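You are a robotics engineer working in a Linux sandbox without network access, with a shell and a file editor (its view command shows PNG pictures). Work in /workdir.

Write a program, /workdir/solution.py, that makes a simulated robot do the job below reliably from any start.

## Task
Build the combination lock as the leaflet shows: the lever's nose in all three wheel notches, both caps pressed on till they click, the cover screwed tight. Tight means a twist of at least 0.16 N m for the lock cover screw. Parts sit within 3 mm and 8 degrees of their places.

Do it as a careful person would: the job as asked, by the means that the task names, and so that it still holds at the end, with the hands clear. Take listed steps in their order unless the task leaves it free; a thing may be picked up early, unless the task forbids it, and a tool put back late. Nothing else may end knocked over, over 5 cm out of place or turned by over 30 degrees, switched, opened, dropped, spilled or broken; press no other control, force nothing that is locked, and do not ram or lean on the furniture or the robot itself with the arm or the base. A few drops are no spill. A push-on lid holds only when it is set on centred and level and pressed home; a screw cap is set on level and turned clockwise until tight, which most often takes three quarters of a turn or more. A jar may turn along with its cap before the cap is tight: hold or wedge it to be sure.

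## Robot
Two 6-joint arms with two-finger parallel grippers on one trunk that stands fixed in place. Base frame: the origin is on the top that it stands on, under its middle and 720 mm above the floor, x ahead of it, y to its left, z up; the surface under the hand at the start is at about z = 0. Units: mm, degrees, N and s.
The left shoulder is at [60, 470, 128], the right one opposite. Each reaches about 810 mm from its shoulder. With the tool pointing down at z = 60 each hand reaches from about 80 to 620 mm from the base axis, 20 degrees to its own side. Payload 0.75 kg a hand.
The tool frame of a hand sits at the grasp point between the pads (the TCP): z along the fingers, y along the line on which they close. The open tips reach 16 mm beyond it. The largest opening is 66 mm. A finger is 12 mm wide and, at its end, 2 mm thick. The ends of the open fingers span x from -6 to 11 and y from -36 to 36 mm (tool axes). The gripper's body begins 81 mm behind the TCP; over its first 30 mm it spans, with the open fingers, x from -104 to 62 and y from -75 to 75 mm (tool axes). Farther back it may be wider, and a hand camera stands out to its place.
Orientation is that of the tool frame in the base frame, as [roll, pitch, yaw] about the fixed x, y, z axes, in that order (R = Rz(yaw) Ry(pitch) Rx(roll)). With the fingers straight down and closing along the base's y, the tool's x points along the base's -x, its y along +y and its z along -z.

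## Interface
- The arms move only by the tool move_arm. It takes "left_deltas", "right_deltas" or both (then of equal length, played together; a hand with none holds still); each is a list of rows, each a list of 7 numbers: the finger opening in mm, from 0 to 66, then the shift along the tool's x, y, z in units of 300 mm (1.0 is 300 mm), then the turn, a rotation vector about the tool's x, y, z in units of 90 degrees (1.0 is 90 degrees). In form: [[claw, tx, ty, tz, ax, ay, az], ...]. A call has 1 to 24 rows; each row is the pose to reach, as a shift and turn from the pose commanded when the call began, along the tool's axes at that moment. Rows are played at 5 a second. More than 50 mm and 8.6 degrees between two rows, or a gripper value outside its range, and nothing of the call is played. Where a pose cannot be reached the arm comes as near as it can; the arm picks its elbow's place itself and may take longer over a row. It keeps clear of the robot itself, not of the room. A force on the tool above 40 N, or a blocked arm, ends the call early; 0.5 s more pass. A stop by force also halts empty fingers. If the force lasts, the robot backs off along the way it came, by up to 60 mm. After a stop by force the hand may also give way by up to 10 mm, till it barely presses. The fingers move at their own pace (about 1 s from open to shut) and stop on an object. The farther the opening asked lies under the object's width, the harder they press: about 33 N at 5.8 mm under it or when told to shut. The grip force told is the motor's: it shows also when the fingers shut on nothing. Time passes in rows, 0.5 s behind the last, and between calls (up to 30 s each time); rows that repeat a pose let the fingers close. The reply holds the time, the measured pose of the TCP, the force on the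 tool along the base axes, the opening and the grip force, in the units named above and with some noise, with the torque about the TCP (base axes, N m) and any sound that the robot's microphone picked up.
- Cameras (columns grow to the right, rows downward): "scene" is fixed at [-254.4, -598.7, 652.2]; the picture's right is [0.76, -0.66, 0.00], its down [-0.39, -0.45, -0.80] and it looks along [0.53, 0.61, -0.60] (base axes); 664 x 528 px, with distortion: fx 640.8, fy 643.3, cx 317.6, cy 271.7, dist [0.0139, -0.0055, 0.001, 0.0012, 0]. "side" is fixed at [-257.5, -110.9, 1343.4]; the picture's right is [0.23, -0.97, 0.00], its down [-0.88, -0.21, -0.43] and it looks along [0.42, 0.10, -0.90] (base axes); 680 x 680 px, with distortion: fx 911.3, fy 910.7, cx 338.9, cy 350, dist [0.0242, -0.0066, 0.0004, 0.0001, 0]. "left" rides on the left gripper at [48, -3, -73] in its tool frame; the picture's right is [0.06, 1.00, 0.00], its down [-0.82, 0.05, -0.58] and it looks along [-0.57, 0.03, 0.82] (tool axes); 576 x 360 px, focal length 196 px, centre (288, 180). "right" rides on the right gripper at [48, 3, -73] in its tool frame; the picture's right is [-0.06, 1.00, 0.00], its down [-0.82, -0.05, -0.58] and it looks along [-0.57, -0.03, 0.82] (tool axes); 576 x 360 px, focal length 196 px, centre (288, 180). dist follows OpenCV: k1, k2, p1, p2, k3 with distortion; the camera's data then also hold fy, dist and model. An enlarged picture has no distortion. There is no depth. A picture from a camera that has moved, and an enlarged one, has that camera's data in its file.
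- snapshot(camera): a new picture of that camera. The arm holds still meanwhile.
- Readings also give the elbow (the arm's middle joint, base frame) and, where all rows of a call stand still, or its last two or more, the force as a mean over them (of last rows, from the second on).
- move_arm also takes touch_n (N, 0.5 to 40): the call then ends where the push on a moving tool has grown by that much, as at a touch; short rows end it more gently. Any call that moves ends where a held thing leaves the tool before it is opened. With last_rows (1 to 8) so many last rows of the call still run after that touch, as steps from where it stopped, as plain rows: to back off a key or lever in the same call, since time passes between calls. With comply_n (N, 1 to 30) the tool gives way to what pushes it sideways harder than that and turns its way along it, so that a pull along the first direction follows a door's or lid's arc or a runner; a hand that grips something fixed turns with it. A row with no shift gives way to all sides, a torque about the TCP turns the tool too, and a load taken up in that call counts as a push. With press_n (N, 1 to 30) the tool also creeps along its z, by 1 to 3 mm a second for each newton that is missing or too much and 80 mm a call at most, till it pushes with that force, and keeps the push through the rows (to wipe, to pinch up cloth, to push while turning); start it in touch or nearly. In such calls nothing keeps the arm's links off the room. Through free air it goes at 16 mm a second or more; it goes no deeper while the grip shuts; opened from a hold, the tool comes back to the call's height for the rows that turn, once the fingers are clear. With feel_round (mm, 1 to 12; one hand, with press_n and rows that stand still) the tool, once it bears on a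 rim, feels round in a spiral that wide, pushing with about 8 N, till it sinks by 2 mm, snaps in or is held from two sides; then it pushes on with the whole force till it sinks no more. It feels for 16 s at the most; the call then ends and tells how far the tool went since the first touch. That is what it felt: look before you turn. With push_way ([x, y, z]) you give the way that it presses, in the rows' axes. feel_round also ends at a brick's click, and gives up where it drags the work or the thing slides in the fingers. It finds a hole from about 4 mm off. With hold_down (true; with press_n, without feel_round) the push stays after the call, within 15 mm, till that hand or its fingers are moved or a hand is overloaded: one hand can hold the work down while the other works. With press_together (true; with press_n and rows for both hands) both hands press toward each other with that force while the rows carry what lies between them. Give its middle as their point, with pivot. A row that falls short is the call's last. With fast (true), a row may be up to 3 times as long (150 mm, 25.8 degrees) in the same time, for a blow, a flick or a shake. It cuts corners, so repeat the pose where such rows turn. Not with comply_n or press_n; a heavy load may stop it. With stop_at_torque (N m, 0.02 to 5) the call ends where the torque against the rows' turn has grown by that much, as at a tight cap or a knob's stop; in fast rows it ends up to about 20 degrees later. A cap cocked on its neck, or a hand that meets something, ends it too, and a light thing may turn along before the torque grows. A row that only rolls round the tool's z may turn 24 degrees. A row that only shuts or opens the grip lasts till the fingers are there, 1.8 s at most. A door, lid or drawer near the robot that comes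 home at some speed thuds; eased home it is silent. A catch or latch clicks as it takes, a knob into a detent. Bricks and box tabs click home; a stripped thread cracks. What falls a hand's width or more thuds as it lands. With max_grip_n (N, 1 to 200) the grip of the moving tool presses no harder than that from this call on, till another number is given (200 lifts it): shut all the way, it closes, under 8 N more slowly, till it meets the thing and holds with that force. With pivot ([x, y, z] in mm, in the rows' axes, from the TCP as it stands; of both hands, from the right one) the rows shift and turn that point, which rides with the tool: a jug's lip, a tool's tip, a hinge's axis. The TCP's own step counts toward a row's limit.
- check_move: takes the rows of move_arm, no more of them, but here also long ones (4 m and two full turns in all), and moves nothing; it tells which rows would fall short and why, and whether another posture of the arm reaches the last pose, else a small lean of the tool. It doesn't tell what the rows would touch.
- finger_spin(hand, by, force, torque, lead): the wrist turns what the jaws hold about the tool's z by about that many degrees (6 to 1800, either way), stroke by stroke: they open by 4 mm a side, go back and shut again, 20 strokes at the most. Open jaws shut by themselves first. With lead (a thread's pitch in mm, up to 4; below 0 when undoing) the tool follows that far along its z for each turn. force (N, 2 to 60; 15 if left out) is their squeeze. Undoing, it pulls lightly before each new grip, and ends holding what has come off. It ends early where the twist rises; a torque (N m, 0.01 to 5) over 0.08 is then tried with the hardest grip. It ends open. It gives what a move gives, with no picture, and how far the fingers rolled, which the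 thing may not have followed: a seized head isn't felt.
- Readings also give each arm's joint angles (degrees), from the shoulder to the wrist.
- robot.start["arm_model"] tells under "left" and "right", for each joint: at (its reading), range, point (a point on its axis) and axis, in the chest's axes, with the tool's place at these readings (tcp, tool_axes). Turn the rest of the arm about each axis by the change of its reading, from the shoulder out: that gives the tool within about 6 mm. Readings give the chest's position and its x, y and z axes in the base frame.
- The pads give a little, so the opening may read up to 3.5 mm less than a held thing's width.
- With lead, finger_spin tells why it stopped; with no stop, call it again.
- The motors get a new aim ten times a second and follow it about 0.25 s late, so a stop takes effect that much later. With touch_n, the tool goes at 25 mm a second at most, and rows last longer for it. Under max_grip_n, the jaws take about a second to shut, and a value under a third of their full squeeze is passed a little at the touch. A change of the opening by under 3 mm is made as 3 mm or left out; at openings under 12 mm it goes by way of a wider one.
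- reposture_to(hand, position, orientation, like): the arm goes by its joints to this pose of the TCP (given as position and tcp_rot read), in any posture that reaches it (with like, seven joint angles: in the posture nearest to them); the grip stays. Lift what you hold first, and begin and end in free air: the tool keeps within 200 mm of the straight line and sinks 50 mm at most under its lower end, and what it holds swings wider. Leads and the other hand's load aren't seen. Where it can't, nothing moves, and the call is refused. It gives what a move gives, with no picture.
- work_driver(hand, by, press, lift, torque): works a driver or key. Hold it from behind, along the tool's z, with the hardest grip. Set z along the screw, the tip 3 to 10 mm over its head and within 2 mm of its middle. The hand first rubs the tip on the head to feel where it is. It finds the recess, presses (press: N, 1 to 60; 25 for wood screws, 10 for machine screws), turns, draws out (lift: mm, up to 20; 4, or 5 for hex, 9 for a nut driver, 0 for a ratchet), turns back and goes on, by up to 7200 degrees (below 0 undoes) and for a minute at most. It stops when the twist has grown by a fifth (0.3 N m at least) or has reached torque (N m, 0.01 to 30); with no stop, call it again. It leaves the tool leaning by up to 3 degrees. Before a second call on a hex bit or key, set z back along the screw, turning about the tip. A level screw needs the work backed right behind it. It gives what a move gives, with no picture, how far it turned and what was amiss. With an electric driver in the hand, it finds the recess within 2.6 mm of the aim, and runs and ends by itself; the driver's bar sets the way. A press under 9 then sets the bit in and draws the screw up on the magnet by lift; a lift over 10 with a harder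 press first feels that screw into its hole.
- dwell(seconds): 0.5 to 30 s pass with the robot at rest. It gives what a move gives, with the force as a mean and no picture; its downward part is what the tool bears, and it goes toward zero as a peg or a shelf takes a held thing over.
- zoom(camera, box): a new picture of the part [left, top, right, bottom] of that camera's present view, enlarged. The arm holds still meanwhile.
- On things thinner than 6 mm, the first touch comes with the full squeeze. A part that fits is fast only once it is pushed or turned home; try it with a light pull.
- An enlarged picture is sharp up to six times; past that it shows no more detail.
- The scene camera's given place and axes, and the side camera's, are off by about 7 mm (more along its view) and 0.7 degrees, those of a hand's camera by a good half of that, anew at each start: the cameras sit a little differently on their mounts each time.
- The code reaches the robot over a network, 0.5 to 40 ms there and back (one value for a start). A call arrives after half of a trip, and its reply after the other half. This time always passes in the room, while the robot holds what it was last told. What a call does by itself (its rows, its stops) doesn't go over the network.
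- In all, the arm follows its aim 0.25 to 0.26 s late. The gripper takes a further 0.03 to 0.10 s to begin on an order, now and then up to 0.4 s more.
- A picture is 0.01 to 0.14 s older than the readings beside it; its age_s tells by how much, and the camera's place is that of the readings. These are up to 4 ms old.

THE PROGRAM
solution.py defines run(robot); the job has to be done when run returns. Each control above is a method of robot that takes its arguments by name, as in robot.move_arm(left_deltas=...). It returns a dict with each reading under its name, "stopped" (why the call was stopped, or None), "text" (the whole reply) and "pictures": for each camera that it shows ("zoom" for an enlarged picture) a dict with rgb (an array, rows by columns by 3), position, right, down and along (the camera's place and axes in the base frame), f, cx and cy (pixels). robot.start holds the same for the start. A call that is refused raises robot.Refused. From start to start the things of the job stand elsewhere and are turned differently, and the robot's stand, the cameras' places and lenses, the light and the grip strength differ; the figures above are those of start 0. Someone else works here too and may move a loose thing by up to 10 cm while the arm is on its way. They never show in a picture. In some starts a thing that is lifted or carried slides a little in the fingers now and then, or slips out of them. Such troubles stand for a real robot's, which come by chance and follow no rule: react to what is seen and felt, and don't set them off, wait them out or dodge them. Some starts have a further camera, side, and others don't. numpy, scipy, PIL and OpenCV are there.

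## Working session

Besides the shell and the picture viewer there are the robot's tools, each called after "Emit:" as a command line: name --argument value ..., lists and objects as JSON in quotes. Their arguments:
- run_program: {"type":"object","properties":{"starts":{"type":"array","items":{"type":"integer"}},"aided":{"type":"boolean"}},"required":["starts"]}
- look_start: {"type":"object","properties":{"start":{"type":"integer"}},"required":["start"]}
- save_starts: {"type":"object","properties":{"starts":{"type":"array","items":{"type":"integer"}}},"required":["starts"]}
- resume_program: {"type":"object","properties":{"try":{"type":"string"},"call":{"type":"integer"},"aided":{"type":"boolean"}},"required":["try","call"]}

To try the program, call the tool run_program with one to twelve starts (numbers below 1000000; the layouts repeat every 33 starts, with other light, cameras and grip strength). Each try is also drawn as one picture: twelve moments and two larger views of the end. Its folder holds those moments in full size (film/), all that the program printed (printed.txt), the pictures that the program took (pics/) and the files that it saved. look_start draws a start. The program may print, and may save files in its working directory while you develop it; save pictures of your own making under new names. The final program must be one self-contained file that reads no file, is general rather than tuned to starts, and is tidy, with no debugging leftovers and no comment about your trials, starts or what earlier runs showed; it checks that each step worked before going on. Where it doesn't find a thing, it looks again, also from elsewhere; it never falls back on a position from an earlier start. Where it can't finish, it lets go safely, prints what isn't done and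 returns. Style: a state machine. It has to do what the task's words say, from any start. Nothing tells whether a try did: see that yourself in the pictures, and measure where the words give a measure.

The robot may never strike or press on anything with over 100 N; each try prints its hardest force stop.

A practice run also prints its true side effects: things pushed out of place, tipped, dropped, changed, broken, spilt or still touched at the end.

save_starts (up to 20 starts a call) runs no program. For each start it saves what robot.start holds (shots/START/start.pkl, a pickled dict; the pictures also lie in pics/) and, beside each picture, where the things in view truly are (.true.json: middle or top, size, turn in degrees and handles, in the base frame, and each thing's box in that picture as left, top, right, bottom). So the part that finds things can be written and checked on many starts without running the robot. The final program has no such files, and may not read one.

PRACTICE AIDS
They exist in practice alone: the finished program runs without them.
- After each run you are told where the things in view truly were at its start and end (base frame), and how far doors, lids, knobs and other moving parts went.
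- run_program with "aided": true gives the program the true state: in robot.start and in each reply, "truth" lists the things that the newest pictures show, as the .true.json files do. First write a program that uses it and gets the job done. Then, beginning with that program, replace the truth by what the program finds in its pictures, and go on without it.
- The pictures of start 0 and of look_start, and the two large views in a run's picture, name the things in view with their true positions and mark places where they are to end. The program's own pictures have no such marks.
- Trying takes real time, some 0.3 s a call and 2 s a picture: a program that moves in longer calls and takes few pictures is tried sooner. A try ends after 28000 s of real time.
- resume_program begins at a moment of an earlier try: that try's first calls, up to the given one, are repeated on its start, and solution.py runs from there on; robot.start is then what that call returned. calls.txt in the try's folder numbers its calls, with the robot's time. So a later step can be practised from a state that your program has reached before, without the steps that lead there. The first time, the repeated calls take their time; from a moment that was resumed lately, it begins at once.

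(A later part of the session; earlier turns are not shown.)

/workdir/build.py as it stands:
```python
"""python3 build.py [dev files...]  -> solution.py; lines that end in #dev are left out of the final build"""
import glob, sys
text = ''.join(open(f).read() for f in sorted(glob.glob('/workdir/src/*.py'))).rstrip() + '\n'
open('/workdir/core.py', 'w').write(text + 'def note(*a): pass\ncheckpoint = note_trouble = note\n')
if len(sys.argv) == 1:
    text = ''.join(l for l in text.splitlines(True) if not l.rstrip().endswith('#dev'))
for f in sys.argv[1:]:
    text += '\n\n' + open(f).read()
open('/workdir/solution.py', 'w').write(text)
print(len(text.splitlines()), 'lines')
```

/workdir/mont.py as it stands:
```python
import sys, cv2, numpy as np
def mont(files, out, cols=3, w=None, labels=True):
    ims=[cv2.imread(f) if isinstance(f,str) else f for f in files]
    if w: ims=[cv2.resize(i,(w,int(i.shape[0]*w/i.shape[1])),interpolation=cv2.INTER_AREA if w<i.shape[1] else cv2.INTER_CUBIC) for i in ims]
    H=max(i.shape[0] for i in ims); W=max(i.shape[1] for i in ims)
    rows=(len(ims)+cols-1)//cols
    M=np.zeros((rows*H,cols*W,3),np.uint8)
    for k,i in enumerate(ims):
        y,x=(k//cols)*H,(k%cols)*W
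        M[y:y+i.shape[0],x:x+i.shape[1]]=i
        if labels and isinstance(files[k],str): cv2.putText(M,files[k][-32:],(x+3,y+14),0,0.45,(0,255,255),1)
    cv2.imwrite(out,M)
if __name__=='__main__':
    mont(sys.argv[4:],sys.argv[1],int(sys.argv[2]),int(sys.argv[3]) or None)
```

```bash
cd /workdir && cat dev/h.py dev/log.py | head -90; ls runs/044_start1005/pics | grep png | sed -n '125,145p'; cat runs/044_start1005/printed.txt; ls runs/044_start1005
```

```text
import os, io, traceback, gzip, resource
REAL_LIMIT, TROUBLE_LIMIT = 4200, 6
_fit = fit; _ov = [0]; _T0 = time.time(); _OFF = [0]; QUIET = [False]
def _name(shape): return next((k for k, v in globals().items() if v is shape and k.isupper()), '?')
def fit(shape, pose, views, spread, reach, axes=np.eye(4), others=(), slack=0.3):
    f = _fit(shape, pose, views, spread, reach, axes, others, slack)
    if 0 < len(views) <= 2 and _name(shape) != '?' and sys._getframe(1).f_code.co_name != 'refine':
        fr = make_pose(apply(pose, shape.middle), axes[:3, :3]); _ov[0] += 1
        note('  fit', _ov[0], _name(shape), pose_step(inv(fr) @ f.pose @ inv(pose) @ fr), 'score %.2f n %d' % (f.score, f.seen))
        v = views[0]; im = np.clip(v.rgb[..., ::-1] * min(2., 110 / np.median(v.rgb)), 0, 255).astype('uint8').copy()
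        P, px, n, sc = seen_edges(shape, f.pose, v, others)
        for p in px: cv2.circle(im, tuple((p * 16).astype(int)), 10, (0, 255, 0), -1, cv2.LINE_AA, 4)
        cv2.putText(im, f'{_ov[0]} {_name(shape)} {f.score:.2f}', (4, 18), 0, .6, (0, 255, 255), 2); cv2.imwrite(f'ov{_ov[0]:03d}.jpg', im, [cv2.IMWRITE_JPEG_QUALITY, 80])
    return f
class _P(pickle.Pickler):
    def persistent_id(s, o):
        if isinstance(o, (Kind, Shape)) or (isinstance(o, type) and o.__name__ in ('Job', 'Bench', 'Part', 'Move', 'Arm', 'Link')):
            return next(k for k, v in globals().items() if v is o)
        if isinstance(o, (Logged, Space)): return 'None'
class _U(pickle.Unpickler):
    def persistent_load(s, k): return globals().get(k)
def checkpoint(job, state):
    n = len(LOG) - 1 + _OFF[0]
    note('==', state.__name__, job.part.name if job.part else '', 'call', n, 't', job.link.reading.get('t'), 'real %.0f cpu %.0f' % (time.time() - _T0, time.process_time()))
    if state.__name__ in ('plan', 'enter', 'inspect', 'run_down', 'hand_over', 'aim_driver', 'hand_back', 'clear', 'put_back'):
        keep = job.link.reading; job.link.reading = _strip(keep)
        with gzip.open(f'state_{n}.pkl', 'wb', 1) as f: _P(f).dump((job, state.__name__, n))
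        job.link.reading = keep
    if state.__name__ == 'plan': save_log()
    if state.__name__ in ('survey', 'choose'): note('RSS', resource.getrusage(resource.RUSAGE_SELF).ru_maxrss // 1024)
    late = time.time() - _T0 > REAL_LIMIT and state.__name__ in ('choose', 'survey', 'plan')
    if os.path.exists('/workdir/STOP') or late or (len(job.troubles) >= TROUBLE_LIMIT and state.__name__ == 'survey'):
        note('WATCHDOG'); save_log(); return True
def note_trouble(state, trouble):
    note('TROUBLE', state.__name__, repr(trouble))
    if not isinstance(trouble, Trouble): note(traceback.format_exc())
def load_job(path):
    with gzip.open('/workdir/runs/' + path) as f: return _U(f).load()
def run(robot):
    try:
        if RESUME:
            job, name, n = load_job(RESUME); _OFF[0] = n; job.link.robot = Logged(robot)
            if 'left_position' in robot.start: job.link.reading = robot.start
            job.space = job.bench.space(job.part); job.run(getattr(job, FIRST or name))
        else:
            job = Job(Logged(robot)); job.run(job.survey)
    finally:
        save_log()
import sys
RESUME = FIRST = None
import pickle, time
np.set_printoptions(precision=2, suppress=True, linewidth=200)
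LOG = []
def _strip(r):
    d = {k: v for k, v in r.items() if k != 'pictures'}
    d['pictures'] = {c: {k: v for k, v in p.items() if k != 'rgb'} for c, p in (r.get('pictures') or {}).items()}
    return d
class Logged:
    def __init__(s, robot):
        s.robot = robot; s.start = robot.start; s.Refused = robot.Refused
        LOG.append(('start', {}, _strip(robot.start)))
    def __getattr__(s, name):
        def f(**kw):
            r = getattr(s.robot, name)(**kw); LOG.append((name, kw, _strip(r)))
            extra = [l for l in r.get('text', '').splitlines() if l.split(':')[0].split('_')[0] not in ('left', 'right', 't', 'chest position', 'chest axes') and 'allow a turn' not in l]
            if extra and name not in ('zoom', 'snapshot'): note('  >>', name, ' | '.join(extra)[:400])
            return r
        return f
def save_log(): pickle.dump(LOG, open('log.pkl', 'wb'))
_out = None
def note(*a):
    global _out
    if _out is None: _out = open('notes.txt', 'a')
    print(f'[{len(LOG)-1}]', *a, file=_out, flush=True)
1264_zoom.png
1267_zoom.png
1270_zoom.png
1274_zoom.png
1278_zoom.png
1285_zoom.png
1312_zoom.png
131_zoom.png
132_zoom.png
1340_zoom.png
1365_zoom.png
1369_zoom.png
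1371_zoom.png
1373_zoom.png
1376_zoom.png
1380_zoom.png
1392_zoom.png
1396_zoom.png
1400_zoom.png
1407_zoom.png
1422_zoom.png
The lock is built.
calls.txt
film
film.png
pics
printed.txt
solution.py
```

```bash
cd /workdir && sed -i 's/^REAL_LIMIT, TROUBLE_LIMIT = 4200, 6/REAL_LIMIT, TROUBLE_LIMIT = 600, 1/' dev/h.py && python3 build.py dev/log.py dev/h.py
```

```text
2417 lines
```

Emit:
run_program --starts '[1005,997]'

```text
start 1005: the program crashed; ended at 501 s after 291 calls; force stops 0; side effects: none; picture: runs/046_start1005/film.png
truly, at the start (base frame, mm): brass lock wheel middle [351.0, 334.0, 21.0], turned -51.0 degrees; wheel spacer middle [430.0, 353.0, 20.0], turned -86.0 degrees; steel lock wheel middle [273.0, 237.0, 21.0], turned -146.0 degrees; wheel spacer middle [434.0, 295.0, 20.0], turned -86.0 degrees; copper lock wheel middle [266.0, 327.0, 21.0], turned -16.0 degrees; wheel spacer middle [439.0, 237.0, 20.0], turned -86.0 degrees; drive disc middle [358.0, 244.0, 21.0], turned -86.0 degrees; lock bolt middle [91.0, 85.0, 18.0], turned 39.0 degrees; lock lever middle [476.0, -67.0, 12.0], turned 32.0 degrees; relock spring middle [374.0, -67.0, 8.0], turned 5.0 degrees; relock plunger middle [241.0, -138.0, 21.0], turned 75.0 degrees; lock cover middle [450.0, 50.0, 39.0], turned 76.0 degrees; post cap middle [139.0, -161.0, 6.0], turned 104.0 degrees; lever cap middle [249.0, -196.0, 16.0], turned 150.0 degrees; lock cover screw middle [338.0, -160.0, 14.0], turned -15.0 degrees; lock cover screw middle [104.0, -3.0, 4.0], turned 159.0 degrees
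truly, at the end (base frame, mm): brass lock wheel middle [278.0, 72.0, 37.0], turned -91.0 degrees; wheel spacer middle [278.0, 72.0, 41.0], turned -149.0 degrees; steel lock wheel middle [278.0, 73.0, 45.0], turned -90.0 degrees; wheel spacer middle [278.0, 72.0, 59.0], turned -90.0 degrees; copper lock wheel middle [278.0, 73.0, 54.0], turned -90.0 degrees; wheel spacer middle [278.0, 72.0, 50.0], turned -84.0 degrees; drive disc middle [278.0, 72.0, 64.0], turned -89.0 degrees; lock bolt middle [278.0, 4.0, 47.0], turned -90.0 degrees; lock lever middle [476.0, -67.0, 12.0], turned 32.0 degrees; relock spring middle [374.0, -67.0, 8.0], turned 5.0 degrees; relock plunger middle [241.0, -138.0, 21.0], turned 75.0 degrees; lock cover middle [450.0, 50.0, 39.0], turned 76.0 degrees; post cap middle [278.0, 72.0, 74.0], turned -47.0 degrees; lever cap middle [249.0, -196.0, 16.0], turned 150.0 degrees; lock cover screw middle [338.0, -160.0, 14.0], turned -15.0 degrees; lock cover screw middle [104.0, -3.0, 4.0], turned 159.0 degrees
Traceback (most recent call last):
  File "solution.py", line 2413, in run
    job = Job(Logged(robot)); job.run(job.survey)
                              ~~~~~~~^^^^^^^^^^^^
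  File "solution.py", line 1892, in run
    self.report()
    ~~~~~~~~~~~^^
  File "solution.py", line 1920, in report
    print(f'Not done: {", ".join(undone)}. The last trouble: {self.troubles[-1]}.')
                                                              ~~~~~~~~~~~~~^^^^
IndexError: list index out of range

start 997: the program crashed; ended at 564 s after 314 calls; force stops 0; side effects: none; picture: runs/046_start997/film.png
truly, at the start (base frame, mm): brass lock wheel middle [301.0, 447.0, 21.0], turned -48.0 degrees; wheel spacer middle [379.0, 469.0, 20.0], turned -83.0 degrees; steel lock wheel middle [228.0, 346.0, 21.0], turned -143.0 degrees; wheel spacer middle [386.0, 412.0, 20.0], turned -83.0 degrees; copper lock wheel middle [217.0, 436.0, 21.0], turned -13.0 degrees; wheel spacer middle [394.0, 354.0, 20.0], turned -83.0 degrees; drive disc middle [313.0, 357.0, 21.0], turned -83.0 degrees; lock bolt middle [89.0, -35.0, 18.0], turned -87.0 degrees; lock lever middle [82.0, 82.0, 12.0], turned -29.0 degrees; relock spring middle [120.0, 195.0, 8.0], turned 145.0 degrees; relock plunger middle [154.0, 33.0, 11.0], turned 83.0 degrees; lock cover middle [432.0, 196.0, 39.0], turned 105.0 degrees; post cap middle [341.0, -50.0, 16.0], turned 62.0 degrees; lever cap middle [219.0, -215.0, 6.0], turned -70.0 degrees; lock cover screw middle [141.0, -236.0, 4.0], turned -62.0 degrees; lock cover screw middle [92.0, 139.0, 4.0], turned 47.0 degrees
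truly, at the end (base frame, mm): brass lock wheel middle [278.0, 172.0, 37.0], turned -90.0 degrees; wheel spacer middle [278.0, 172.0, 50.0], turned -142.0 degrees; steel lock wheel middle [278.0, 172.0, 45.0], turned -90.0 degrees; wheel spacer middle [278.0, 172.0, 41.0], turned -144.0 degrees; copper lock wheel middle [278.0, 172.0, 54.0], turned -90.0 degrees; wheel spacer middle [278.0, 172.0, 59.0], turned -128.0 degrees; drive disc middle [278.0, 172.0, 64.0], turned -111.0 degrees; lock bolt middle [278.0, 105.0, 47.0], turned -90.0 degrees; lock lever middle [279.0, 135.0, 46.0], turned -90.0 degrees; relock spring middle [120.0, 195.0, 8.0], turned 145.0 degrees; relock plunger middle [154.0, 33.0, 11.0], turned 83.0 degrees; lock cover middle [432.0, 196.0, 39.0], turned 105.0 degrees; post cap middle [278.0, 172.0, 74.0], turned -148.0 degrees; lever cap middle [219.0, -215.0, 6.0], turned -70.0 degrees; lock cover screw middle [141.0, -236.0, 4.0], turned -62.0 degrees; lock cover screw middle [92.0, 139.0, 4.0], turned 47.0 degrees
Traceback (most recent call last):
  File "solution.py", line 2413, in run
    job = Job(Logged(robot)); job.run(job.survey)
                              ~~~~~~~^^^^^^^^^^^^
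  File "solution.py", line 1892, in run
    self.report()
    ~~~~~~~~~~~^^
  File "solution.py", line 1920, in report
    print(f'Not done: {", ".join(undone)}. The last trouble: {self.troubles[-1]}.')
                                                              ~~~~~~~~~~~~~^^^^
IndexError: list index out of range
```

```bash
cd /workdir; ls runs/046_start1005/state_* | sort -V | tail -3; head -12 runs/046_start997/notes.txt | cut -c1-250; grep -E "TROUBLE|>> |leant" runs/046_start997/notes.txt runs/046_start1005/notes.txt | cut -c1-220; grep CAL runs/046_start1005/notes.txt
```

```text
runs/046_start1005/state_272.pkl
runs/046_start1005/state_284.pkl
runs/046_start1005/state_289.pkl
[0] == survey  call 0 t 0.0 real 0 cpu 1
[0] RSS 155
[95] CAL 0.28306744209305723 [array([-0.56,  0.37,  0.03,  1.28,  0.66, -2.49]), array([-0.44, -0.19,  0.04,  1.94, -0.35, -1.75])] [array([ 0.01,  1.18,  0.14, -0.11, -0.32,  0.  ]), array([-0.01, -1.18,  0.38, -0.01,  0.22, -0.  ])]
[95] FOUND lock base [(279, 150, 0.73, 0.57)] [276.04 172.66  -0.79  -0.    -0.01 -89.77]
[95] FOUND board [(291, -72, 0.75, 0.61)] [293.78 -74.22  -0.89  -0.04   0.06   0.19]
[95] FOUND tray [(303, 400, 0.61, 0.64)] [ 295.79  401.47   -0.64   -0.12    0.06 -172.47]
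[95] FOUND cover [(424, 192, 0.7, 0.58)] [429.95 197.12  -0.05  -0.     0.01 104.75]
[95] FOUND brass wheel [(295, 451, 0.63, 0.67)] [298.64 447.03  17.77   0.03   0.02 -47.75]
[95] FOUND steel wheel [(225, 348, 0.46, 0.68)] [ 226.05  346.73   17.87    0.      0.01 -142.28]
[95] FOUND copper wheel [(214, 437, 0.65, 0.56)] [214.32 436.15  17.66   0.01  -0.   -12.97]
[95] FOUND drive disc [(307, 359, 0.63, 0.62)] [310.29 357.77  17.86   0.02   0.    -0.  ]
[95] FOUND screwdriver [(340, -53, 0.82, 0.19), (450, -24, 0.75, 0.58)] [ 434.52 -135.48    6.39  -60.85   70.78   64.14]
runs/046_start997/notes.txt:[252]   >> move_arm heard: snap
runs/046_start1005/notes.txt:[267]   >> move_arm heard: snap
[95] CAL 0.27088113362548405 [array([ 1.42,  0.13, -0.34, -0.92, -2.02,  2.66]), array([ 0.17, -0.24,  0.41, -4.12,  2.16, -0.02])] [array([-0.04, -1.79,  0.59,  0.25,  0.17, -0.  ]), array([ 0.03,  1.8 , -0.27, -0.43,  0.02,  0.  ])]
```

```bash
cd /workdir && sed -i 's/^REAL_LIMIT, TROUBLE_LIMIT = 600, 1/REAL_LIMIT, TROUBLE_LIMIT = 900, 1/; s#^RESUME = FIRST = None#RESUME, FIRST = "046_start1005/state_289.pkl", None#' dev/h.py && sed -i 's/^    late = time.time/    if job.part and job.part.kind is screw: job.troubles.append("stop"); save_log(); return True\n    late = time.time/' dev/h.py && python3 build.py dev/log.py dev/h.py && tail -3 runs/046_start1005/notes.txt
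```

```text
2418 lines
[291] == choose bolt call 291 t 501.1 real 620 cpu 88
[291] RSS 353
[291] WATCHDOG
```

Emit:
resume_program --try "046_start1005" --call 289

```text
start 1005: the program ran to its end; ended at 753 s after 145 calls; force stops 0; side effects: none; picture: runs/047_start1005/film.png
truly, at the start (base frame, mm): brass lock wheel middle [351.0, 334.0, 21.0], turned -51.0 degrees; wheel spacer middle [430.0, 353.0, 20.0], turned -86.0 degrees; steel lock wheel middle [273.0, 237.0, 21.0], turned -146.0 degrees; wheel spacer middle [434.0, 295.0, 20.0], turned -86.0 degrees; copper lock wheel middle [266.0, 327.0, 21.0], turned -16.0 degrees; wheel spacer middle [439.0, 237.0, 20.0], turned -86.0 degrees; drive disc middle [358.0, 244.0, 21.0], turned -86.0 degrees; lock bolt middle [91.0, 85.0, 18.0], turned 39.0 degrees; lock lever middle [476.0, -67.0, 12.0], turned 32.0 degrees; relock spring middle [374.0, -67.0, 8.0], turned 5.0 degrees; relock plunger middle [241.0, -138.0, 21.0], turned 75.0 degrees; lock cover middle [450.0, 50.0, 39.0], turned 76.0 degrees; post cap middle [139.0, -161.0, 6.0], turned 104.0 degrees; lever cap middle [249.0, -196.0, 16.0], turned 150.0 degrees; lock cover screw middle [338.0, -160.0, 14.0], turned -15.0 degrees; lock cover screw middle [104.0, -3.0, 4.0], turned 159.0 degrees
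truly, at the end (base frame, mm): brass lock wheel middle [278.0, 72.0, 37.0], turned -91.0 degrees; wheel spacer middle [278.0, 72.0, 41.0], turned -149.0 degrees; steel lock wheel middle [278.0, 73.0, 45.0], turned -90.0 degrees; wheel spacer middle [278.0, 72.0, 59.0], turned -90.0 degrees; copper lock wheel middle [278.0, 73.0, 54.0], turned -90.0 degrees; wheel spacer middle [278.0, 72.0, 50.0], turned -84.0 degrees; drive disc middle [278.0, 72.0, 64.0], turned -89.0 degrees; lock bolt middle [278.0, 4.0, 47.0], turned -89.0 degrees; lock lever middle [277.0, 34.0, 46.0], turned -90.0 degrees; relock spring middle [309.0, 35.0, 37.0], turned -12.0 degrees; relock plunger middle [310.0, 36.0, 56.0], turned -18.0 degrees; lock cover middle [279.0, 50.0, 62.0], turned -90.0 degrees; post cap middle [278.0, 72.0, 74.0], turned -47.0 degrees; lever cap middle [277.0, 26.0, 64.0], turned -122.0 degrees; lock cover screw middle [338.0, -159.0, 14.0], turned 28.0 degrees; lock cover screw middle [104.0, -3.0, 4.0], turned 159.0 degrees
Not done: fit the screw 1, fit the screw 2, tighten screw 1, tighten screw 2. The last trouble: stop.
```

```bash
cd /workdir; awk '/== plan cover/{f=1} f' runs/047_start1005/notes.txt | cut -c1-200 | head -90
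```

```text
[112] == plan cover call 401 t 690.8 real 680 cpu 22
[112] PLAN cover left 4.6 final tilts [10, 10] [  50.   43.   53.   -6.   76. -144.] [59. 30. 71.  8. 84. 56.] pt [-8.66  0.   78.74]
[113] == preview cover call 402 t 695.5 real 685 cpu 22
[115]   land [-0.67 -0.41  1.14] [ 0.13 -0.2   0.1  -0.1  -0.14  0.09]
[116]   fit 61 BASE [-0.18  0.72 -0.68 -0.    0.   -0.02] score 0.71 n 389
[116]   fit 62 BASE [-0.18  0.73 -0.68 -0.    0.   -0.02] score 0.71 n 389
[116] == approach cover call 405 t 700.6 real 691 cpu 22
[119]   land [-0.11 -1.33  4.72] [ 0.14  0.16 -1.17 -0.12  0.83 -0.12]
[120]   fit 63 COVER [ 0.65 -0.11  0.83  0.12  0.08  0.07] score 0.56 n 195
[120] AT cover 0.56 195
[120] == grasp cover call 409 t 711.1 real 704 cpu 23
[121]   land [-1.18  1.63 -2.05] [-0.04 -0.67  1.62  0.06 -1.14  0.35]
[122]   land [-0.49  0.63 -0.02] [ 0.    0.1  -0.21 -0.    0.45 -0.08]
[123]   grip 27.6 24.5 miss [ 0.91  0.   -1.4 ]
[124] == align cover call 413 t 719.5 real 713 cpu 23
[127]   land [-0.5  -0.9  -8.19] [ 0.21  0.89  0.12 -0.26 -0.13  0.33]
[128]   fit 64 COVER [ 0.01  0.18  0.64 -0.31  0.03 -0.06] score 0.61 n 183
[128]   fit 65 COVER [ 0.78  0.13 -1.39 -0.08  0.95 -0.06] score 0.55 n 185
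[128]   fit 66 COVER [ 1.96  0.06 -1.1   0.23  3.27 -0.18] score 0.39 n 186
[128]   HELD [-0.01 -0.03  0.64 -0.31  0.03 -0.06] [0.61, 0.55, 0.39]
[128] == enter cover call 417 t 730.1 real 728 cpu 23
[129]   land [-0.32 -0.23  4.52] [-0.02 -0.   -0.84  0.17  0.83  0.02]
[130]   land [ 0.54  1.   -3.47] [-0.06 -0.09  0.8  -0.14 -0.66 -0.21]
[131]   land [ 0.95  1.09 -0.7 ] [-0.25 -0.05  0.25  0.2  -0.1   0.11]
[132]   land [-0.1  -0.22  0.04] [ 0.03 -0.07  0.1  -0.01 -0.15 -0.1 ]
[133]   push 54.0 0 [0.23 0.41 0.96] [-1.7, 3.0, -3.9] 27.6
[133] == insert cover call 422 t 739.2 real 738 cpu 23
[134]   push 46.9 0 [-0.46  0.47 -0.29] [-2.5, 2.7, -3.4] 27.6
[135]   push 38.9 0 [-0.44  0.6   1.63] [0.5, -1.6, -0.3] 27.6
[136]   push 30.9 0 [-0.15  0.23  1.92] [-0.1, -0.9, 0.2] 27.6
[137]   push 22.9 0 [ 0.33 -0.55  2.83] [-0.1, -1.4, 0.2] 27.6
[138]   push 14.9 0 [ 0.24 -0.21  3.2 ] [0.1, -0.3, 0.4] 27.6
[139]   push 14.9 4 [-0.04  0.32 -1.28] [0.1, -0.6, -0.2] 27.6
[140]   push 6.9 0 [-0.34  0.54  3.29] [0.8, -1.6, 0.1] 27.6
[141]   push 6.9 4 [ 0.15  0.14 -0.59] [-0.1, -1.1, -0.4] 27.6
[142]   push 0.0 0 [ 0.25 -0.04  3.03] [0.1, -0.5, 0.6] 27.6
[144] == inspect cover call 433 t 752.7 real 753 cpu 23
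[145]   fit 67 COVER [ 0.21 -0.33  2.18  0.3  -0.25  0.06] score 0.64 n 196
[145]   fit 68 COVER [ 0.22 -0.33 -1.73  0.29 -0.3   0.05] score 0.64 n 196
[145]   fit 69 COVER [ 0.24 -0.34 -5.63  0.27 -0.34  0.05] score 0.64 n 196
[145] SEATED cover [0.11 0.38 2.18 0.25 0.31 0.06] [0.64, 0.64, 0.64]
[145] TURN [0.25 0.31 0.06] height 2.2 False
[145] == choose cover call 434 t 752.7 real 754 cpu 23
[145] RSS 194
[145] == plan screw 1 call 434 t 752.7 real 754 cpu 23
```

```bash
cd /workdir && P=runs/044_start1005/pics; ls $P | grep -E '^(4[0-9][0-9]|58[0-9]|59[0-9]|62[0-9]|64[0-9]|65[0-9])_zoom.png' | tr '\n' ' '; sed -n '410,490p' runs/044_start1005/calls.txt | tr '\n' ';' | sed 's/ s move_arm//g'
```

```text
405_zoom.png 406_zoom.png 420_zoom.png 421_zoom.png 424_zoom.png 432_zoom.png 433_zoom.png 439_zoom.png 440_zoom.png 445_zoom.png 449_zoom.png 453_zoom.png 455_zoom.png 457_zoom.png 461_zoom.png 465_zoom.png 472_zoom.png 498_zoom.png 581_zoom.png 584_zoom.png 586_zoom.png 589_zoom.png 591_zoom.png 593_zoom.png 598_zoom.png 621_zoom.png 623_zoom.png 625_zoom.png 628_zoom.png 643_zoom.png 651_zoom.png 410 737.5 s zoom;411 758.6;412 762.9;413 764.8;414 764.8 s zoom;415 767.2;416 769.2;417 769.2 s zoom;418 772.1;419 775.0;420 776.3;421 777.8;422 780.4;423 782.3;424 782.4 s zoom;425 784.5;426 786.4;427 788.3;428 790.2;429 791.5;430 792.9;431 794.2;432 795.5;433 796.9;434 798.0;435 799.1;436 800.2;437 801.3;438 802.5;439 803.4;440 804.5;441 805.4;442 806.6;443 807.7;444 808.8;445 809.9;446 811.2;447 812.4;448 815.5;449 815.5 s zoom;450 817.8;451 819.7;452 821.6;453 823.5;454 824.9;455 826.2;456 827.5;457 828.8;458 830.2;459 831.5;460 832.6;461 833.7;462 834.9;463 836.2;464 837.3;465 838.2;466 839.3;467 840.5;468 841.6;469 842.7;470 844.0;471 845.2;472 848.1;473 848.1 s zoom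;474 849.2;475 850.1;476 855.5;477 857.0;478 858.9;479 860.8;480 862.4;481 863.5;482 865.0;483 865.0 s zoom;484 866.1;485 867.7;486 868.9;487 869.6 s reposture_to;488 873.5;489 874.5;490 875.2 s reposture_to;
```

```bash
cd /workdir && P=runs/044_start1005/pics; ls $P | grep -E '^(5[0-4][0-9]|6[2-9][0-9]|7[0-2][0-9])_zoom.png' | tr '\n' ' '; python3 mont.py /tmp/m1.png 4 420 $P/445_zoom.png $P/449_zoom.png $P/453_zoom.png $P/455_zoom.png $P/457_zoom.png $P/461_zoom.png $P/465_zoom.png $P/472_zoom.png $P/498_zoom.png $(ls $P/5[0-4][0-9]_zoom.png | head -3)
```

```text
522_zoom.png 533_zoom.png 543_zoom.png 545_zoom.png 547_zoom.png 549_zoom.png 621_zoom.png 623_zoom.png 625_zoom.png 628_zoom.png 630_zoom.png 632_zoom.png 634_zoom.png 639_zoom.png 643_zoom.png 651_zoom.png 680_zoom.png 703_zoom.png 714_zoom.png 724_zoom.png 726_zoom.png 728_zoom.png 
```

View /tmp/m1.png

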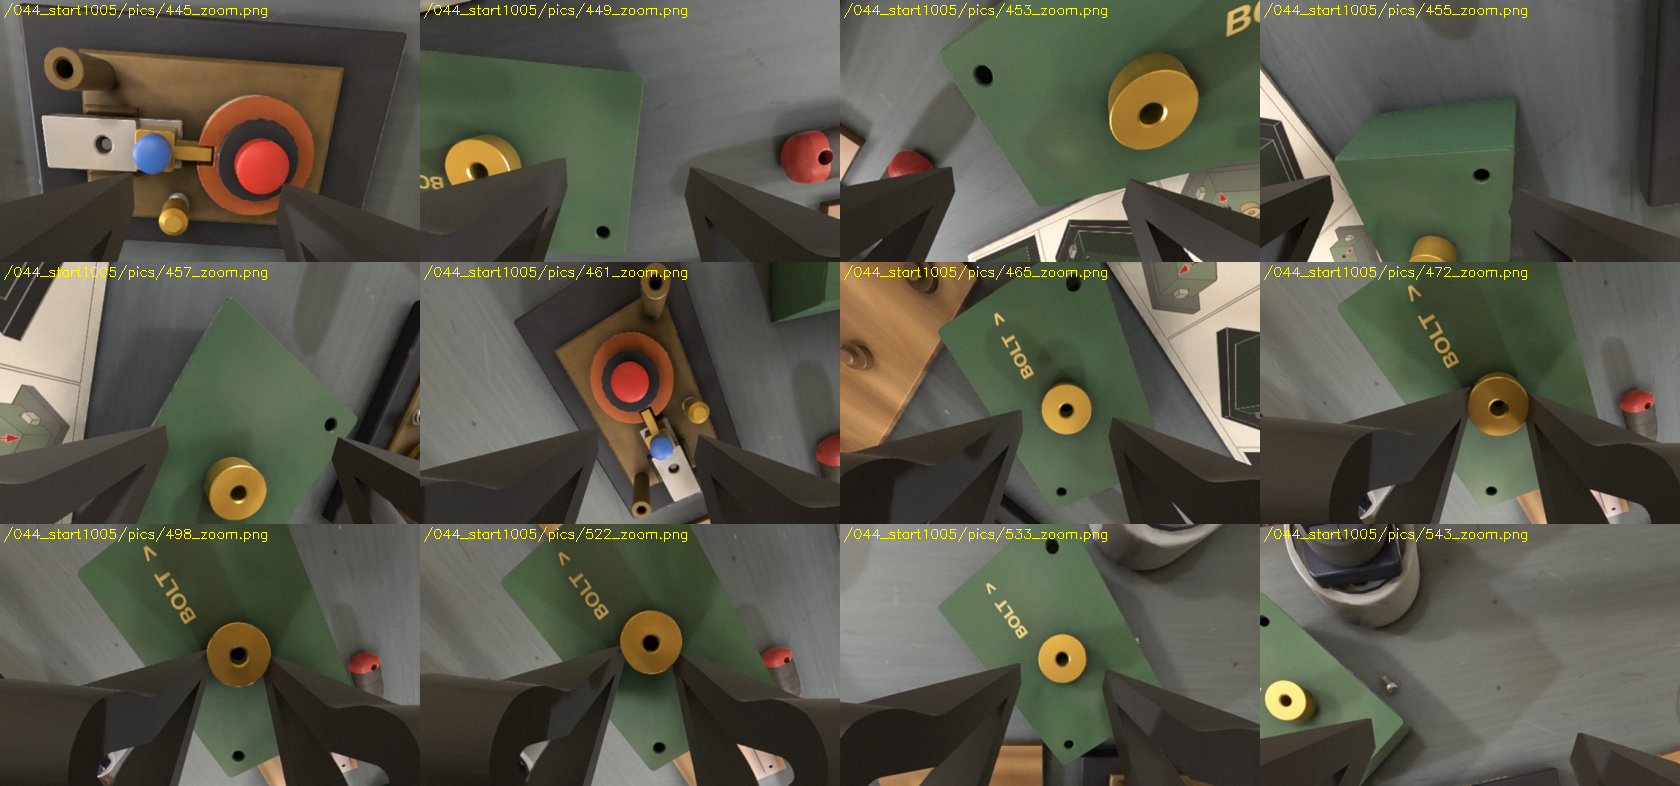

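```bash
cd /workdir && grep -n -i "cover" src/50_parts.py src/70_bench.py src/40_shape.py src/30_camera.py; grep -n "def make_cover" -A28 src/50_parts.py; grep -n "def hollowness" -B2 -A22 src/*.py | cut -d- -f3- | head -60
```

```text
src/50_parts.py:34:def cover_shape():
src/50_parts.py:49:BASE, BOLT, LEVER, COVER, DRIVER = base_shape(), bolt_shape(), lever_shape(), cover_shape(), driver_shape()
src/50_parts.py:66:BOLT_END = Shape(1.5).box((94, 101), (-12, 12), (30, 47.5))  # in the lock's frame: what the cover leaves bare
src/50_parts.py:137:cover = Kind(COVER, [grips((0, 0, 70), 28.2, (6,), range(0, 360, 15), (-10, 0, 10))], round_=False)
src/50_parts.py:193:        Part('cover', cover, GREEN, shift(22, 0, 23), 82),
src/70_bench.py:38:    """The pixels that (shape, pose) pairs cover."""
src/70_bench.py:124:    """The score of a fit, lessened if what it covers has another hue than the part."""
src/70_bench.py:137:    """How much of the cover's yellow lettering shows where it should be."""
src/70_bench.py:202:    if found.score and kind is cover:
src/70_bench.py:297:        blobs = self.blobs(part, (60,) if part.kind is cover else heights, taken, known)


src/70_bench.py:144:def hollowness(shape, pose, views, others):
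    """Above zero if a part's bore shows where it should be, below zero if it shows at the other end."""
    around = np.c_[rot(Z, np.arange(0, 360, 30))[:, :2, X], np.zeros(12)]
    votes = [0.0]
    for view, (height, sign) in product(views, ((-0.6, 1), (2 * shape.middle[Z] + 0.6, -1))):
        centre = apply(pose, (0, 0, height))
        facing = -sign * pose[:3, Z] @ unit(view.eye - centre)
        if facing > 0.3 and best_views([view], centre, others, 1):
            bore, rim = (np.median(sample(log_picture(view, 0), view.project(
                apply(pose, share * shape.breadth * around + (0, 0, height)))[0]).max(-1)) for share in (0.12, 0.39))
            votes.append(sign * facing * (rim - bore - 0.35))
    return sum(votes)


def find_notch(pose, view, others):
    """A wheel's pose, turned to where its notch shows best."""
    def clarity(turned):
        _, pixels, normals, scale = seen_edges(NOTCH, turned, view, others)
        return find_edges(view, pixels, normals, np.hypot(0.6 * scale, 0.8))[1].mean() if len(pixels) > 12 else 0

    turned = max(pose @ rot(Z, np.arange(0, 360, 3)), key=clarity)
    return turned if clarity(turned) > 1.25 * clarity(pose) > 0 else pose
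```

```bash
cd /workdir && sed -n '36,420p' src/70_bench.py
```

```text
def silhouette(view, things, grow):
    """The pixels that (shape, pose) pairs cover."""
    mask = np.zeros(view.size[::-1], np.uint8)
    for shape, pose in things:
        for solid in shape.solids:
            pixels, depth = view.project(apply(pose, solid))
            if depth.min() > 10:
                cv2.fillConvexPoly(mask, cv2.convexHull(np.rint(pixels).astype(np.int32)), 1)
    return cv2.dilate(mask, np.ones((2 * grow + 1, 2 * grow + 1)))


def open_pixels(view):
    return 1 - silhouette(view, [view.fingers], 3)


def mosaic(views, height):
    """The median of all views laid onto the map at a height; NaN where under two see it."""
    layers = np.full((*MAP_SHAPE, 3, len(views)), 255, np.uint8)
    count = np.zeros(MAP_SHAPE, int)
    for k, view in enumerate(views):
        laid = view.from_above(np.dstack([view.rgb, 255 * open_pixels(view)]), MAP_CORNER, CELL, MAP_SHAPE, height)
        seen = laid[..., 3] == 255
        layers[seen, :, k] = laid[seen, :3]
        count += seen
    layers.sort(kind='stable')
    middle = [np.take_along_axis(layers, index[..., None, None], 3)[..., 0] for index in ((count - 1) // 2, count // 2)]
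    return np.where(count[..., None] >= 2, np.mean(middle, 0, np.float32), np.nan)


def tint(rgb, white):
    red, green, blue = np.moveaxis(np.log((rgb + 4) / (white + 4), dtype=np.float32), -1, 0)
    return np.stack([red - green, blue - green, green], -1)


def like_bench(tints):
    return np.all((tints > BENCH_LOW) & (tints < BENCH_HIGH), -1)


def bar(reach, turn):
    ends = np.rint(reach * (1 + np.outer((-1, 1), rot(Z, turn)[:2, X]))).astype(int).tolist()
    return cv2.line(np.zeros((2 * reach + 1, 2 * reach + 1), np.uint8), *ends, 1)


@lru_cache(maxsize=48)
def edge_maps(view, level):
    """The strength of edges in a picture, 0 to 255, for eight directions of their normal."""
    right, down = (cv2.Sobel(log_picture(view, level), -1, *order, scale=0.25) for order in ((1, 0), (0, 1)))
    turns = rot(Z, 22.5 * np.arange(8))[:, :2, X].tolist()
    return np.array([255 * edge_strength(cos * right + sin * down, cos * down - sin * right)
                     for cos, sin in turns], np.uint8)


def best_views(views, point, others, count):
    """The nearest views that show a point."""
    def shows(view):
        return view.inside(view.project(point)[0], 6) and not any(
            shape.hides(apply(inv(pose), [point]), apply(inv(pose), view.eye), 0)[0]
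            for shape, pose in [*others, view.fingers])
    return sorted(filter(shows, views), key=lambda view: norm(view.eye - point) / view.focal)[:count]


def search(shape, attitudes, spot, floors, views, others):
    """For each attitude of a shape, the pose near a spot in which its edges match the views best."""
    span, trials = shape.grain * np.arange(-6, 7), []
    for levels, attitude in product(np.split(floors, np.flatnonzero(np.diff((floors + 1) // 22)) + 1), attitudes):
        offsets, pose = np.transpose(grid(span, span, levels - levels.mean())), shift(*spot, levels.mean()) @ attitude
        middle, total, count = apply(pose, shape.middle), np.zeros(len(offsets)), 0
        for view in views:
            _, pixels, normals, scale = seen_edges(shape, pose, view, others)
            if len(pixels) > 6:
                level = int(np.clip(np.log2(shape.grain * scale.mean()), 0, 4))
                maps, few = edge_maps(view, level), slice(None, None, len(pixels) // 80 + 1)
                moved = pixels[few, None] + view.project(middle + offsets)[0] - view.project(middle)[0]
                column, row = np.clip(np.rint(moved / 2 ** level), 0, np.array(maps.shape[:0:-1]) - 1).astype(int).T
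                total += maps[np.rint(heading(normals[few]) / 22.5).astype(int) % 8, row, column].sum(1) / 255
                count += len(moved)
        trials.append(Fit(shift(*offsets[total.argmax()]) @ pose, total.max() / (count + 20), count))
    trials.sort(key=lambda trial: -trial.score)
    starts = []
    for trial in trials:
        if trial.score > max(0.8 * trials[0].score, 0.2) and len(starts) < 4 and all(
                norm(pose_step(inv(pose) @ trial.pose) / [8, 8, 8, 20, 20, 20]) > 1 for pose in starts):
            starts.append(trial.pose)
    return starts


def merit(part, found, views, others, white):
    """The score of a fit, lessened if what it covers has another hue than the part."""
    shape = part.shape
    if not found.score or shape.radius > 60:
        return found.score
    points = apply(found.pose, shape.middle + 0.75 * (shape.skin - shape.middle))
    colours = [sample(view.rgb, view.project(points)[0])
               for view in best_views(views, apply(found.pose, shape.middle), others, 7) or views]
    hue = np.median(tint(np.vstack(colours).astype(np.float32), white), 0)[:2]
    note('    hue', part.name, hue, round(found.score, 2)) if len(views) < 4 else None #dev
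    return found.score * np.exp(-(max(norm(hue - part.colour[:2]) - 0.2, 0) / 0.12) ** 2)


def lettering(pose, views):
    """How much of the cover's yellow lettering shows where it should be."""
    points = apply(pose, np.transpose(grid(range(28, 50), range(8, 16), [62])))
    colours = [sample(log_picture(view, 0), view.project(points)[0]) for view in views
               if view.inside(view.project(points)[0]).all()]
    return np.median([np.std(colour[:, 0] - colour[:, 1]) for colour in colours] or [0])


def hollowness(shape, pose, views, others):
    """Above zero if a part's bore shows where it should be, below zero if it shows at the other end."""
    around = np.c_[rot(Z, np.arange(0, 360, 30))[:, :2, X], np.zeros(12)]
    votes = [0.0]
    for view, (height, sign) in product(views, ((-0.6, 1), (2 * shape.middle[Z] + 0.6, -1))):
        centre = apply(pose, (0, 0, height))
        facing = -sign * pose[:3, Z] @ unit(view.eye - centre)
        if facing > 0.3 and best_views([view], centre, others, 1):
            bore, rim = (np.median(sample(log_picture(view, 0), view.project(
                apply(pose, share * shape.breadth * around + (0, 0, height)))[0]).max(-1)) for share in (0.12, 0.39))
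            votes.append(sign * facing * (rim - bore - 0.35))
    return sum(votes)


def find_notch(pose, view, others):
    """A wheel's pose, turned to where its notch shows best."""
    def clarity(turned):
        _, pixels, normals, scale = seen_edges(NOTCH, turned, view, others)
        return find_edges(view, pixels, normals, np.hypot(0.6 * scale, 0.8))[1].mean() if len(pixels) > 12 else 0

    turned = max(pose @ rot(Z, np.arange(0, 360, 3)), key=clarity)
    return turned if clarity(turned) > 1.25 * clarity(pose) > 0 else pose


def examine(kind, spot, floor, views, others, leans=()):
    """The best pose of a thing near a spot, on a floor given as a height map.

    Where the floor is uneven the thing may lean; `leans` are the turns from which that is tried anywhere.
    """
    shape = kind.shape
    under, around = (np.unique(floor[map_cells(spot + np.transpose(grid(span, span)))]) - 0.3
                     for span in ((-8, 8), shape.radius * np.linspace(-1, 1, 7)))
    if kind in PEGGED_KINDS and under.max() > 0:
        under = np.union1d(under, PEG_SHOULDER - 0.3)
    middle = np.r_[spot, under.max() + apply(kind.rests[0], shape.middle)[Z] + 2]
    others = [(other, pose) for other, pose in others
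              if norm(apply(pose, other.middle) - middle) < other.radius + shape.radius + 40]
    views = best_views(views, middle, others, 7)

    def refine(pose, reach, tilt=0.1, lift=0.7):
        found = fit(shape, pose, views, (reach, reach, lift, tilt, tilt, 8), reach, others=others)
        return found if found.seen > 60 else Fit(pose)

    def best(fits):
        return max(fits, key=lambda found: found.score, default=Fit(None))

    attitudes = kind.attitudes(min(15, 120 * shape.grain / shape.radius))
    found = best(refine(pose, 1.2 * shape.grain) for pose in search(shape, attitudes, spot, under, views, others))
    if len(views) < 2 or not (found.score or leans):
        return Fit(None)
    if len(around) > 1 and found.score < 0.65 or leans and found.score < 0.45:
        attitudes = [kind.grounded(lean @ attitude) for lean in leans for attitude in attitudes]
        starts = search(shape, attitudes, spot, np.arange(around[0], under[-1] + 6, 4), views, others)
        if found.score:
            starts.insert(0, found.pose)
        leaning = best(refine(refine(pose, 3.5, 12, 4).pose, 2.0, 8, 3) for pose in starts)
        if leaning.score > found.score + 0.05:
            found = leaning
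    if found.score and kind is cover:
        return refine(max((found.pose, found.pose @ rot(Z, 180)), key=lambda pose: lettering(pose, views)), 3)
    on_end = found.score and kind in HOLLOW_KINDS and abs(found.pose[Z, Z]) > 0.9
    if on_end and hollowness(shape, found.pose, views, others) < 0:
        return refine(found.pose @ shape.flip, 1.0)
    return found


class Survey:
    """Pictures of the whole bench, and what can be found in them."""

    def __init__(self, views):
        self.views, self.examined, self.mosaics = views, {}, {}
        near = mosaic(views, 5)[map_cells(np.transpose(grid(range(30, 480, 6), range(-250, 450, 6))))]
        hues = tint(near, np.ones(3))[:, :2]
        self.white = np.median(near[norm(hues - np.nanmedian(hues, 0), axis=1) < 0.1], 0)

    def tints(self, height):
        """The map's colours at a height; zero where they are not known."""
        if height not in self.mosaics:
            self.mosaics[height] = np.nan_to_num(tint(mosaic(self.views, height), self.white))
        return self.mosaics[height]

    def verdicts(self, view, known):
        """For each pixel, as three masks, whether it shows the bench top, a known thing or something else."""
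        colour = tint(cv2.GaussianBlur(view.rgb, (0, 0), 1.5).astype(np.float32), self.white)
        bench = cv2.erode(like_bench(colour).astype(np.uint8), np.ones((3, 3)))
        thing = silhouette(view, known, 2)
        return np.dstack([bench & ~thing, thing, ~bench & ~thing]) & open_pixels(view)[..., None]

    def votes(self, masks, level):
        laid = [view.from_above(mask, MAP_CORNER, CELL, MAP_SHAPE, level) for view, mask in zip(self.views, masks)]
        return np.moveaxis(sum(laid), -1, 0)

    @cached_property
    def leaflet(self):
        """A height map of the leaflet, which leans back from its white lower margin."""
        white = np.clip(self.tints(5)[..., 2], 0, 0.8) * (norm(self.tints(5)[..., :2], axis=-1) < 0.2)
        x, y, turn = grid(range(BACK_ROW, 620, 4), range(-200, 500, 15), np.arange(-9, 10, 1.5))
        poses, margin = shift(x, y) @ rot(Z, turn), np.transpose(grid([4], range(-210, 211, 14), [0]))
        on, before = (white[map_cells(apply(poses, margin - (back, 0, 0)))].mean(1) for back in (0, 9))
        return draw_solids([(LEAFLET, poses[np.argmax(2 * on - before)])])

    def obstacles(self, known):
        """A height map of what stands on the bench besides the known things: all that no view sees through.

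        The bench's left edge is taken for a wall; the drop behind its near edge is no obstacle.
        """
        masks = [self.verdicts(view, known) for view in self.views]
        bench, thing, other = self.votes(masks, 0)
        labels = ndimage.label(reshaped((bench + thing > 0) & (other <= 2 * bench), cv2.MORPH_OPEN, 4, 4))[0]
        taken = (labels != np.bincount(labels[labels > 0]).argmax()) & (footprints(known, 6) == 0)
        solid = reshaped(taken, cv2.MORPH_OPEN, 32, 32)
        for view, mask in zip(self.views, masks):
            mask[..., 0] &= cv2.warpPerspective(1 - solid, view.homography(MAP_CORNER, CELL, 0), view.size)
        height = np.full(MAP_SHAPE, TALLEST, np.float32)
        for level in (90, 75, 62, 50, 35, 20):
            bench, _, other = self.votes(masks, level)
            height[(reshaped((bench >= 2) | (bench > other), cv2.MORPH_OPEN, 8, 8) > 0) & (height > level)] = level
        height = np.where(self.leaflet > 0, self.leaflet, solid * cv2.dilate(solid * height, np.ones((9, 9))))
        (edge, near, far), (left, _, _) = map_cells(np.c_[(NEAR_EDGE + 30, 220, BACK_ROW), np.full(3, 420)])
        height[:edge] = height[edge]
        height[:, left + int(np.median(np.c_[solid[near:far, left:], np.ones(far - near)].argmax(1))):] = WALL
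        return height

    def blobs(self, part, heights, taken, known):
        """Spots where a patch of the part's colour and size has plain or known surroundings, and how clear each is."""
        half, reach, response = part.shape.breadth / 2 / CELL, int(1.2 * part.shape.radius / CELL) + 4, 0
        for height in heights:
            unlike = np.minimum(50 * norm((self.tints(height) - part.colour) * (3, 3, 1), axis=-1) + 10, 255)
            unlike = cv2.GaussianBlur(unlike.astype(np.float32), (0, 0), 0.3 * half)
            around = [cv2.morphologyEx(unlike, cv2.MORPH_CLOSE, bar(reach, turn)) for turn in range(0, 180, 30)]
            response = np.maximum(response, 1 - unlike / np.min(around, 0))
        plain = (like_bench(self.tints(5)) & self.tints(5).any(-1) | known).astype(np.float32)
        narrow, wide = 2 * reach + 1, 2 * reach + 21
        inner, outer = (cv2.boxFilter(plain, -1, (size, size), normalize=False) for size in (narrow, wide))
        response = response * ((outer - inner) / (wide ** 2 - narrow ** 2)) ** 2
        peaks = np.argwhere((response == ndimage.maximum_filter(response, int(2 * half))) & (response > 0.04) & ~taken)
        for peak in sorted(map(tuple, peaks), key=lambda peak: -response[peak]):
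            if not taken[peak]:
                labels = ndimage.label(response >= 0.5 * response[peak])[0]
                blob = labels == labels[peak]
                taken = taken | blob
                yield MAP_CORNER + CELL * np.argwhere(blob).mean(0), response[peak]

    def find(self, part, floors, others, barred=0, heights=(5, 15, 24), best=0.22):
        """Look for a part on the bench or on `floors`; sets its pose, if one beats `best`, and adds to its leads."""
        floor = draw_solids(floors)
        beside = [(shape, pose) for shape, pose in others if not any(pose is place for _, place in floors)]
        taken = footprints([robot_body(), *beside], 3) + barred > 0
        known = (footprints(others + floors, 10) > 0) | (part.shape.radius > 50)
        near, far = map_cells(np.c_[(NEAR_EDGE, REACH), (0, 0)])[X]
        taken[:near] = taken[far:] = known[:near] = True
        leads = []
        self.log = [] #dev
        blobs = self.blobs(part, (60,) if part.kind is cover else heights, taken, known)
        for rank, (spot, clarity) in enumerate(islice(blobs, 30 if part.shape.radius < 20 else 10)):
            key = part.kind, *np.rint(spot), len(floors)
            if key not in self.examined:
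                self.examined[key] = examine(part.kind, spot, floor, self.views, others)
            found = self.examined[key]
            score = merit(part, found, self.views, others, self.white)
            self.log.append((spot, clarity, score, found.pose)) #dev
            leads.append((score + clarity, apply(found.pose, part.shape.middle)[:2] if score > 0.3 else spot))
            if score > best and not taken[map_cells(apply(found.pose, part.shape.middle))]:
                best, part.pose = score, found.pose
            if best > (0.42 if part.kind is screw else 0.5) - 0.12 * (rank > 8):
                break
        part.leads += [spot for promise, spot in sorted(leads, key=lambda lead: -lead[0])[:4] if promise > 0.3]
        note('FOUND', part.name, [(*s.round().astype(int).tolist(), round(float(l), 2), round(float(c), 2)) for s, l, c, p in self.log], None if part.pose is None else pose_step(part.pose)) #dev


class Bench:
    """What is known of the things on the bench."""

    def __init__(self):
        self.lock, self.driver = Part('lock base', base, BRONZE), Part('screwdriver', driver, RED)
        self.board, self.tray = Part('board', board, WOOD), Part('tray', tray, WOOD)
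        self.parts, self.pegs = leaflet(), []
        self.obstacles = np.zeros(MAP_SHAPE, np.float32)
        self.white = None   # the colour of the bench top

    @property
    def floors(self):
        return placed([self.board, self.tray]) + self.pegs

    @property
    def assembly(self):
        return placed([self.lock, *(part for part in self.parts if part.fitted)])

    @property
    def loose(self):
        return [part for part in (self.driver, *self.parts) if not part.fitted]

    def others(self, but=None):
        return self.assembly + placed([part for part in self.loose if part is not but])

    def space(self, but=None, trim=0):
        """The room for moving one part; near it the generous outline of obstacles can be trimmed."""
        obstacles = self.obstacles
        if trim:
            trimmed = cv2.erode(obstacles, np.ones((int(2 * trim / CELL) | 1,) * 2))
            obstacles = np.where(footprints(placed([but]), 110), trimmed, obstacles)
        return Space(obstacles, self.floors + self.others(but))

    def place_lock(self, pose):
        self.lock.pose = pose
        for part in self.parts:
            if part.fitted:
                part.pose = pose @ part.seat

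    def confirm(self, thing, views, least=0.42):
        """Keep a thing's pose, corrected, only if the views show it there; gives the score that it has then."""
        if thing.pose is None:
            return least
        others = self.others(thing)
        views = best_views(views, thing.middle, [], 8)
        found = fit(thing.shape, thing.pose, views, (3, 3, 0.7, 0.1, 0.1, 2), 3, others=others)
        score = merit(thing, found, views, others, self.white)
        thing.pose = found.pose if score > least else None
        return max(score, least)

    def take_stock(self, survey, wanted=None):
        """Find all things, the broadest first, and map what else stands about.

        Once the work has begun and a part is `wanted`, strays are also sought on top of other things.
        """
        self.white = survey.white
        self.confirm(self.lock, survey.views, 0.3)
        if self.lock.pose is None:
            survey.find(self.lock, [], [], survey.leaflet)
        if self.lock.pose is None:
            raise Trouble('the lock base is not to be seen')
        self.place_lock(self.lock.pose)
        for thing in self.board, self.tray, *self.loose:
            self.confirm(thing, survey.views, 0.5 if thing.shape.radius < 20 else 0.42)
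            thing.leads = []
        for floor in self.board, self.tray:
            if floor.pose is None:
                survey.find(floor, [], self.assembly + self.floors, survey.leaflet)

        def missing():
            return sorted((part for part in self.loose if part.pose is None), key=lambda part: -part.shape.breadth)

        for part in missing():
            if part.shape.breadth > 30:
                survey.find(part, self.floors, self.others(), survey.leaflet)
        self.obstacles = np.maximum(survey.obstacles(self.floors + self.others()),
                                    draw_solids([(NEIGHBOURS, self.lock.pose)]))
        for part in missing():
            if part.shape.breadth <= 30:
                survey.find(part, self.floors, self.others(), self.obstacles)
        for part in dict.fromkeys([wanted, *missing()]) if wanted else ():
            self.seek_on_top(part, survey)
        self.pegs = self.pegs or [(PEG, shift(*part.middle[:2])) for part in self.loose
                                  if part.kind in PEGGED_KINDS and part.pose is not None]

    def seek_on_top(self, part, survey):
        """Unless a part has been found for sure, look for it on top of other things as well."""
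        score = self.confirm(part, survey.views, 0.3)
        if score < 0.42:
            alike = placed([twin for twin in self.loose if (twin.kind, twin.colour) == (part.kind, part.colour)])
            if part.kind is screw:  # a fitted screw or the bright end of the bolt would pass for it
                alike += [(BOLT_END, self.lock.pose), *(thing for thing in self.assembly if thing[0] is SCREW)]
            barred = survey.leaflet + footprints(alike, 10)
            survey.find(part, self.floors + self.others(part), self.others(part), barred, (28, 45, 90), score)

    def identify(self, part, spot, views):
        """Tell from near views whether a part lies at a spot, and how."""
        for other in self.loose:
            if other.pose is not None and norm(other.middle[:2] - spot) < 12:
                other.leads.insert(0, other.middle[:2])
                self.confirm(other, views, 1 if (other.kind, other.colour) == (part.kind, part.colour) else 0.42)
        others = self.others()
        floor = draw_solids(self.floors + others)
        found = examine(part.kind, spot, floor, views, others, LEANS)
        for step in 12 * part.shape.grain * np.transpose(grid((-1, 0, 1), (-1, 0, 1))) if found.score < 0.5 else ():
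            found = likeliest([found, examine(part.kind, spot + step, floor, views, others)])
        note('CLOSER', part.name, spot.round(), len(views), round(found.score, 2), found.pose is not None and pose_step(found.pose)) #dev
```

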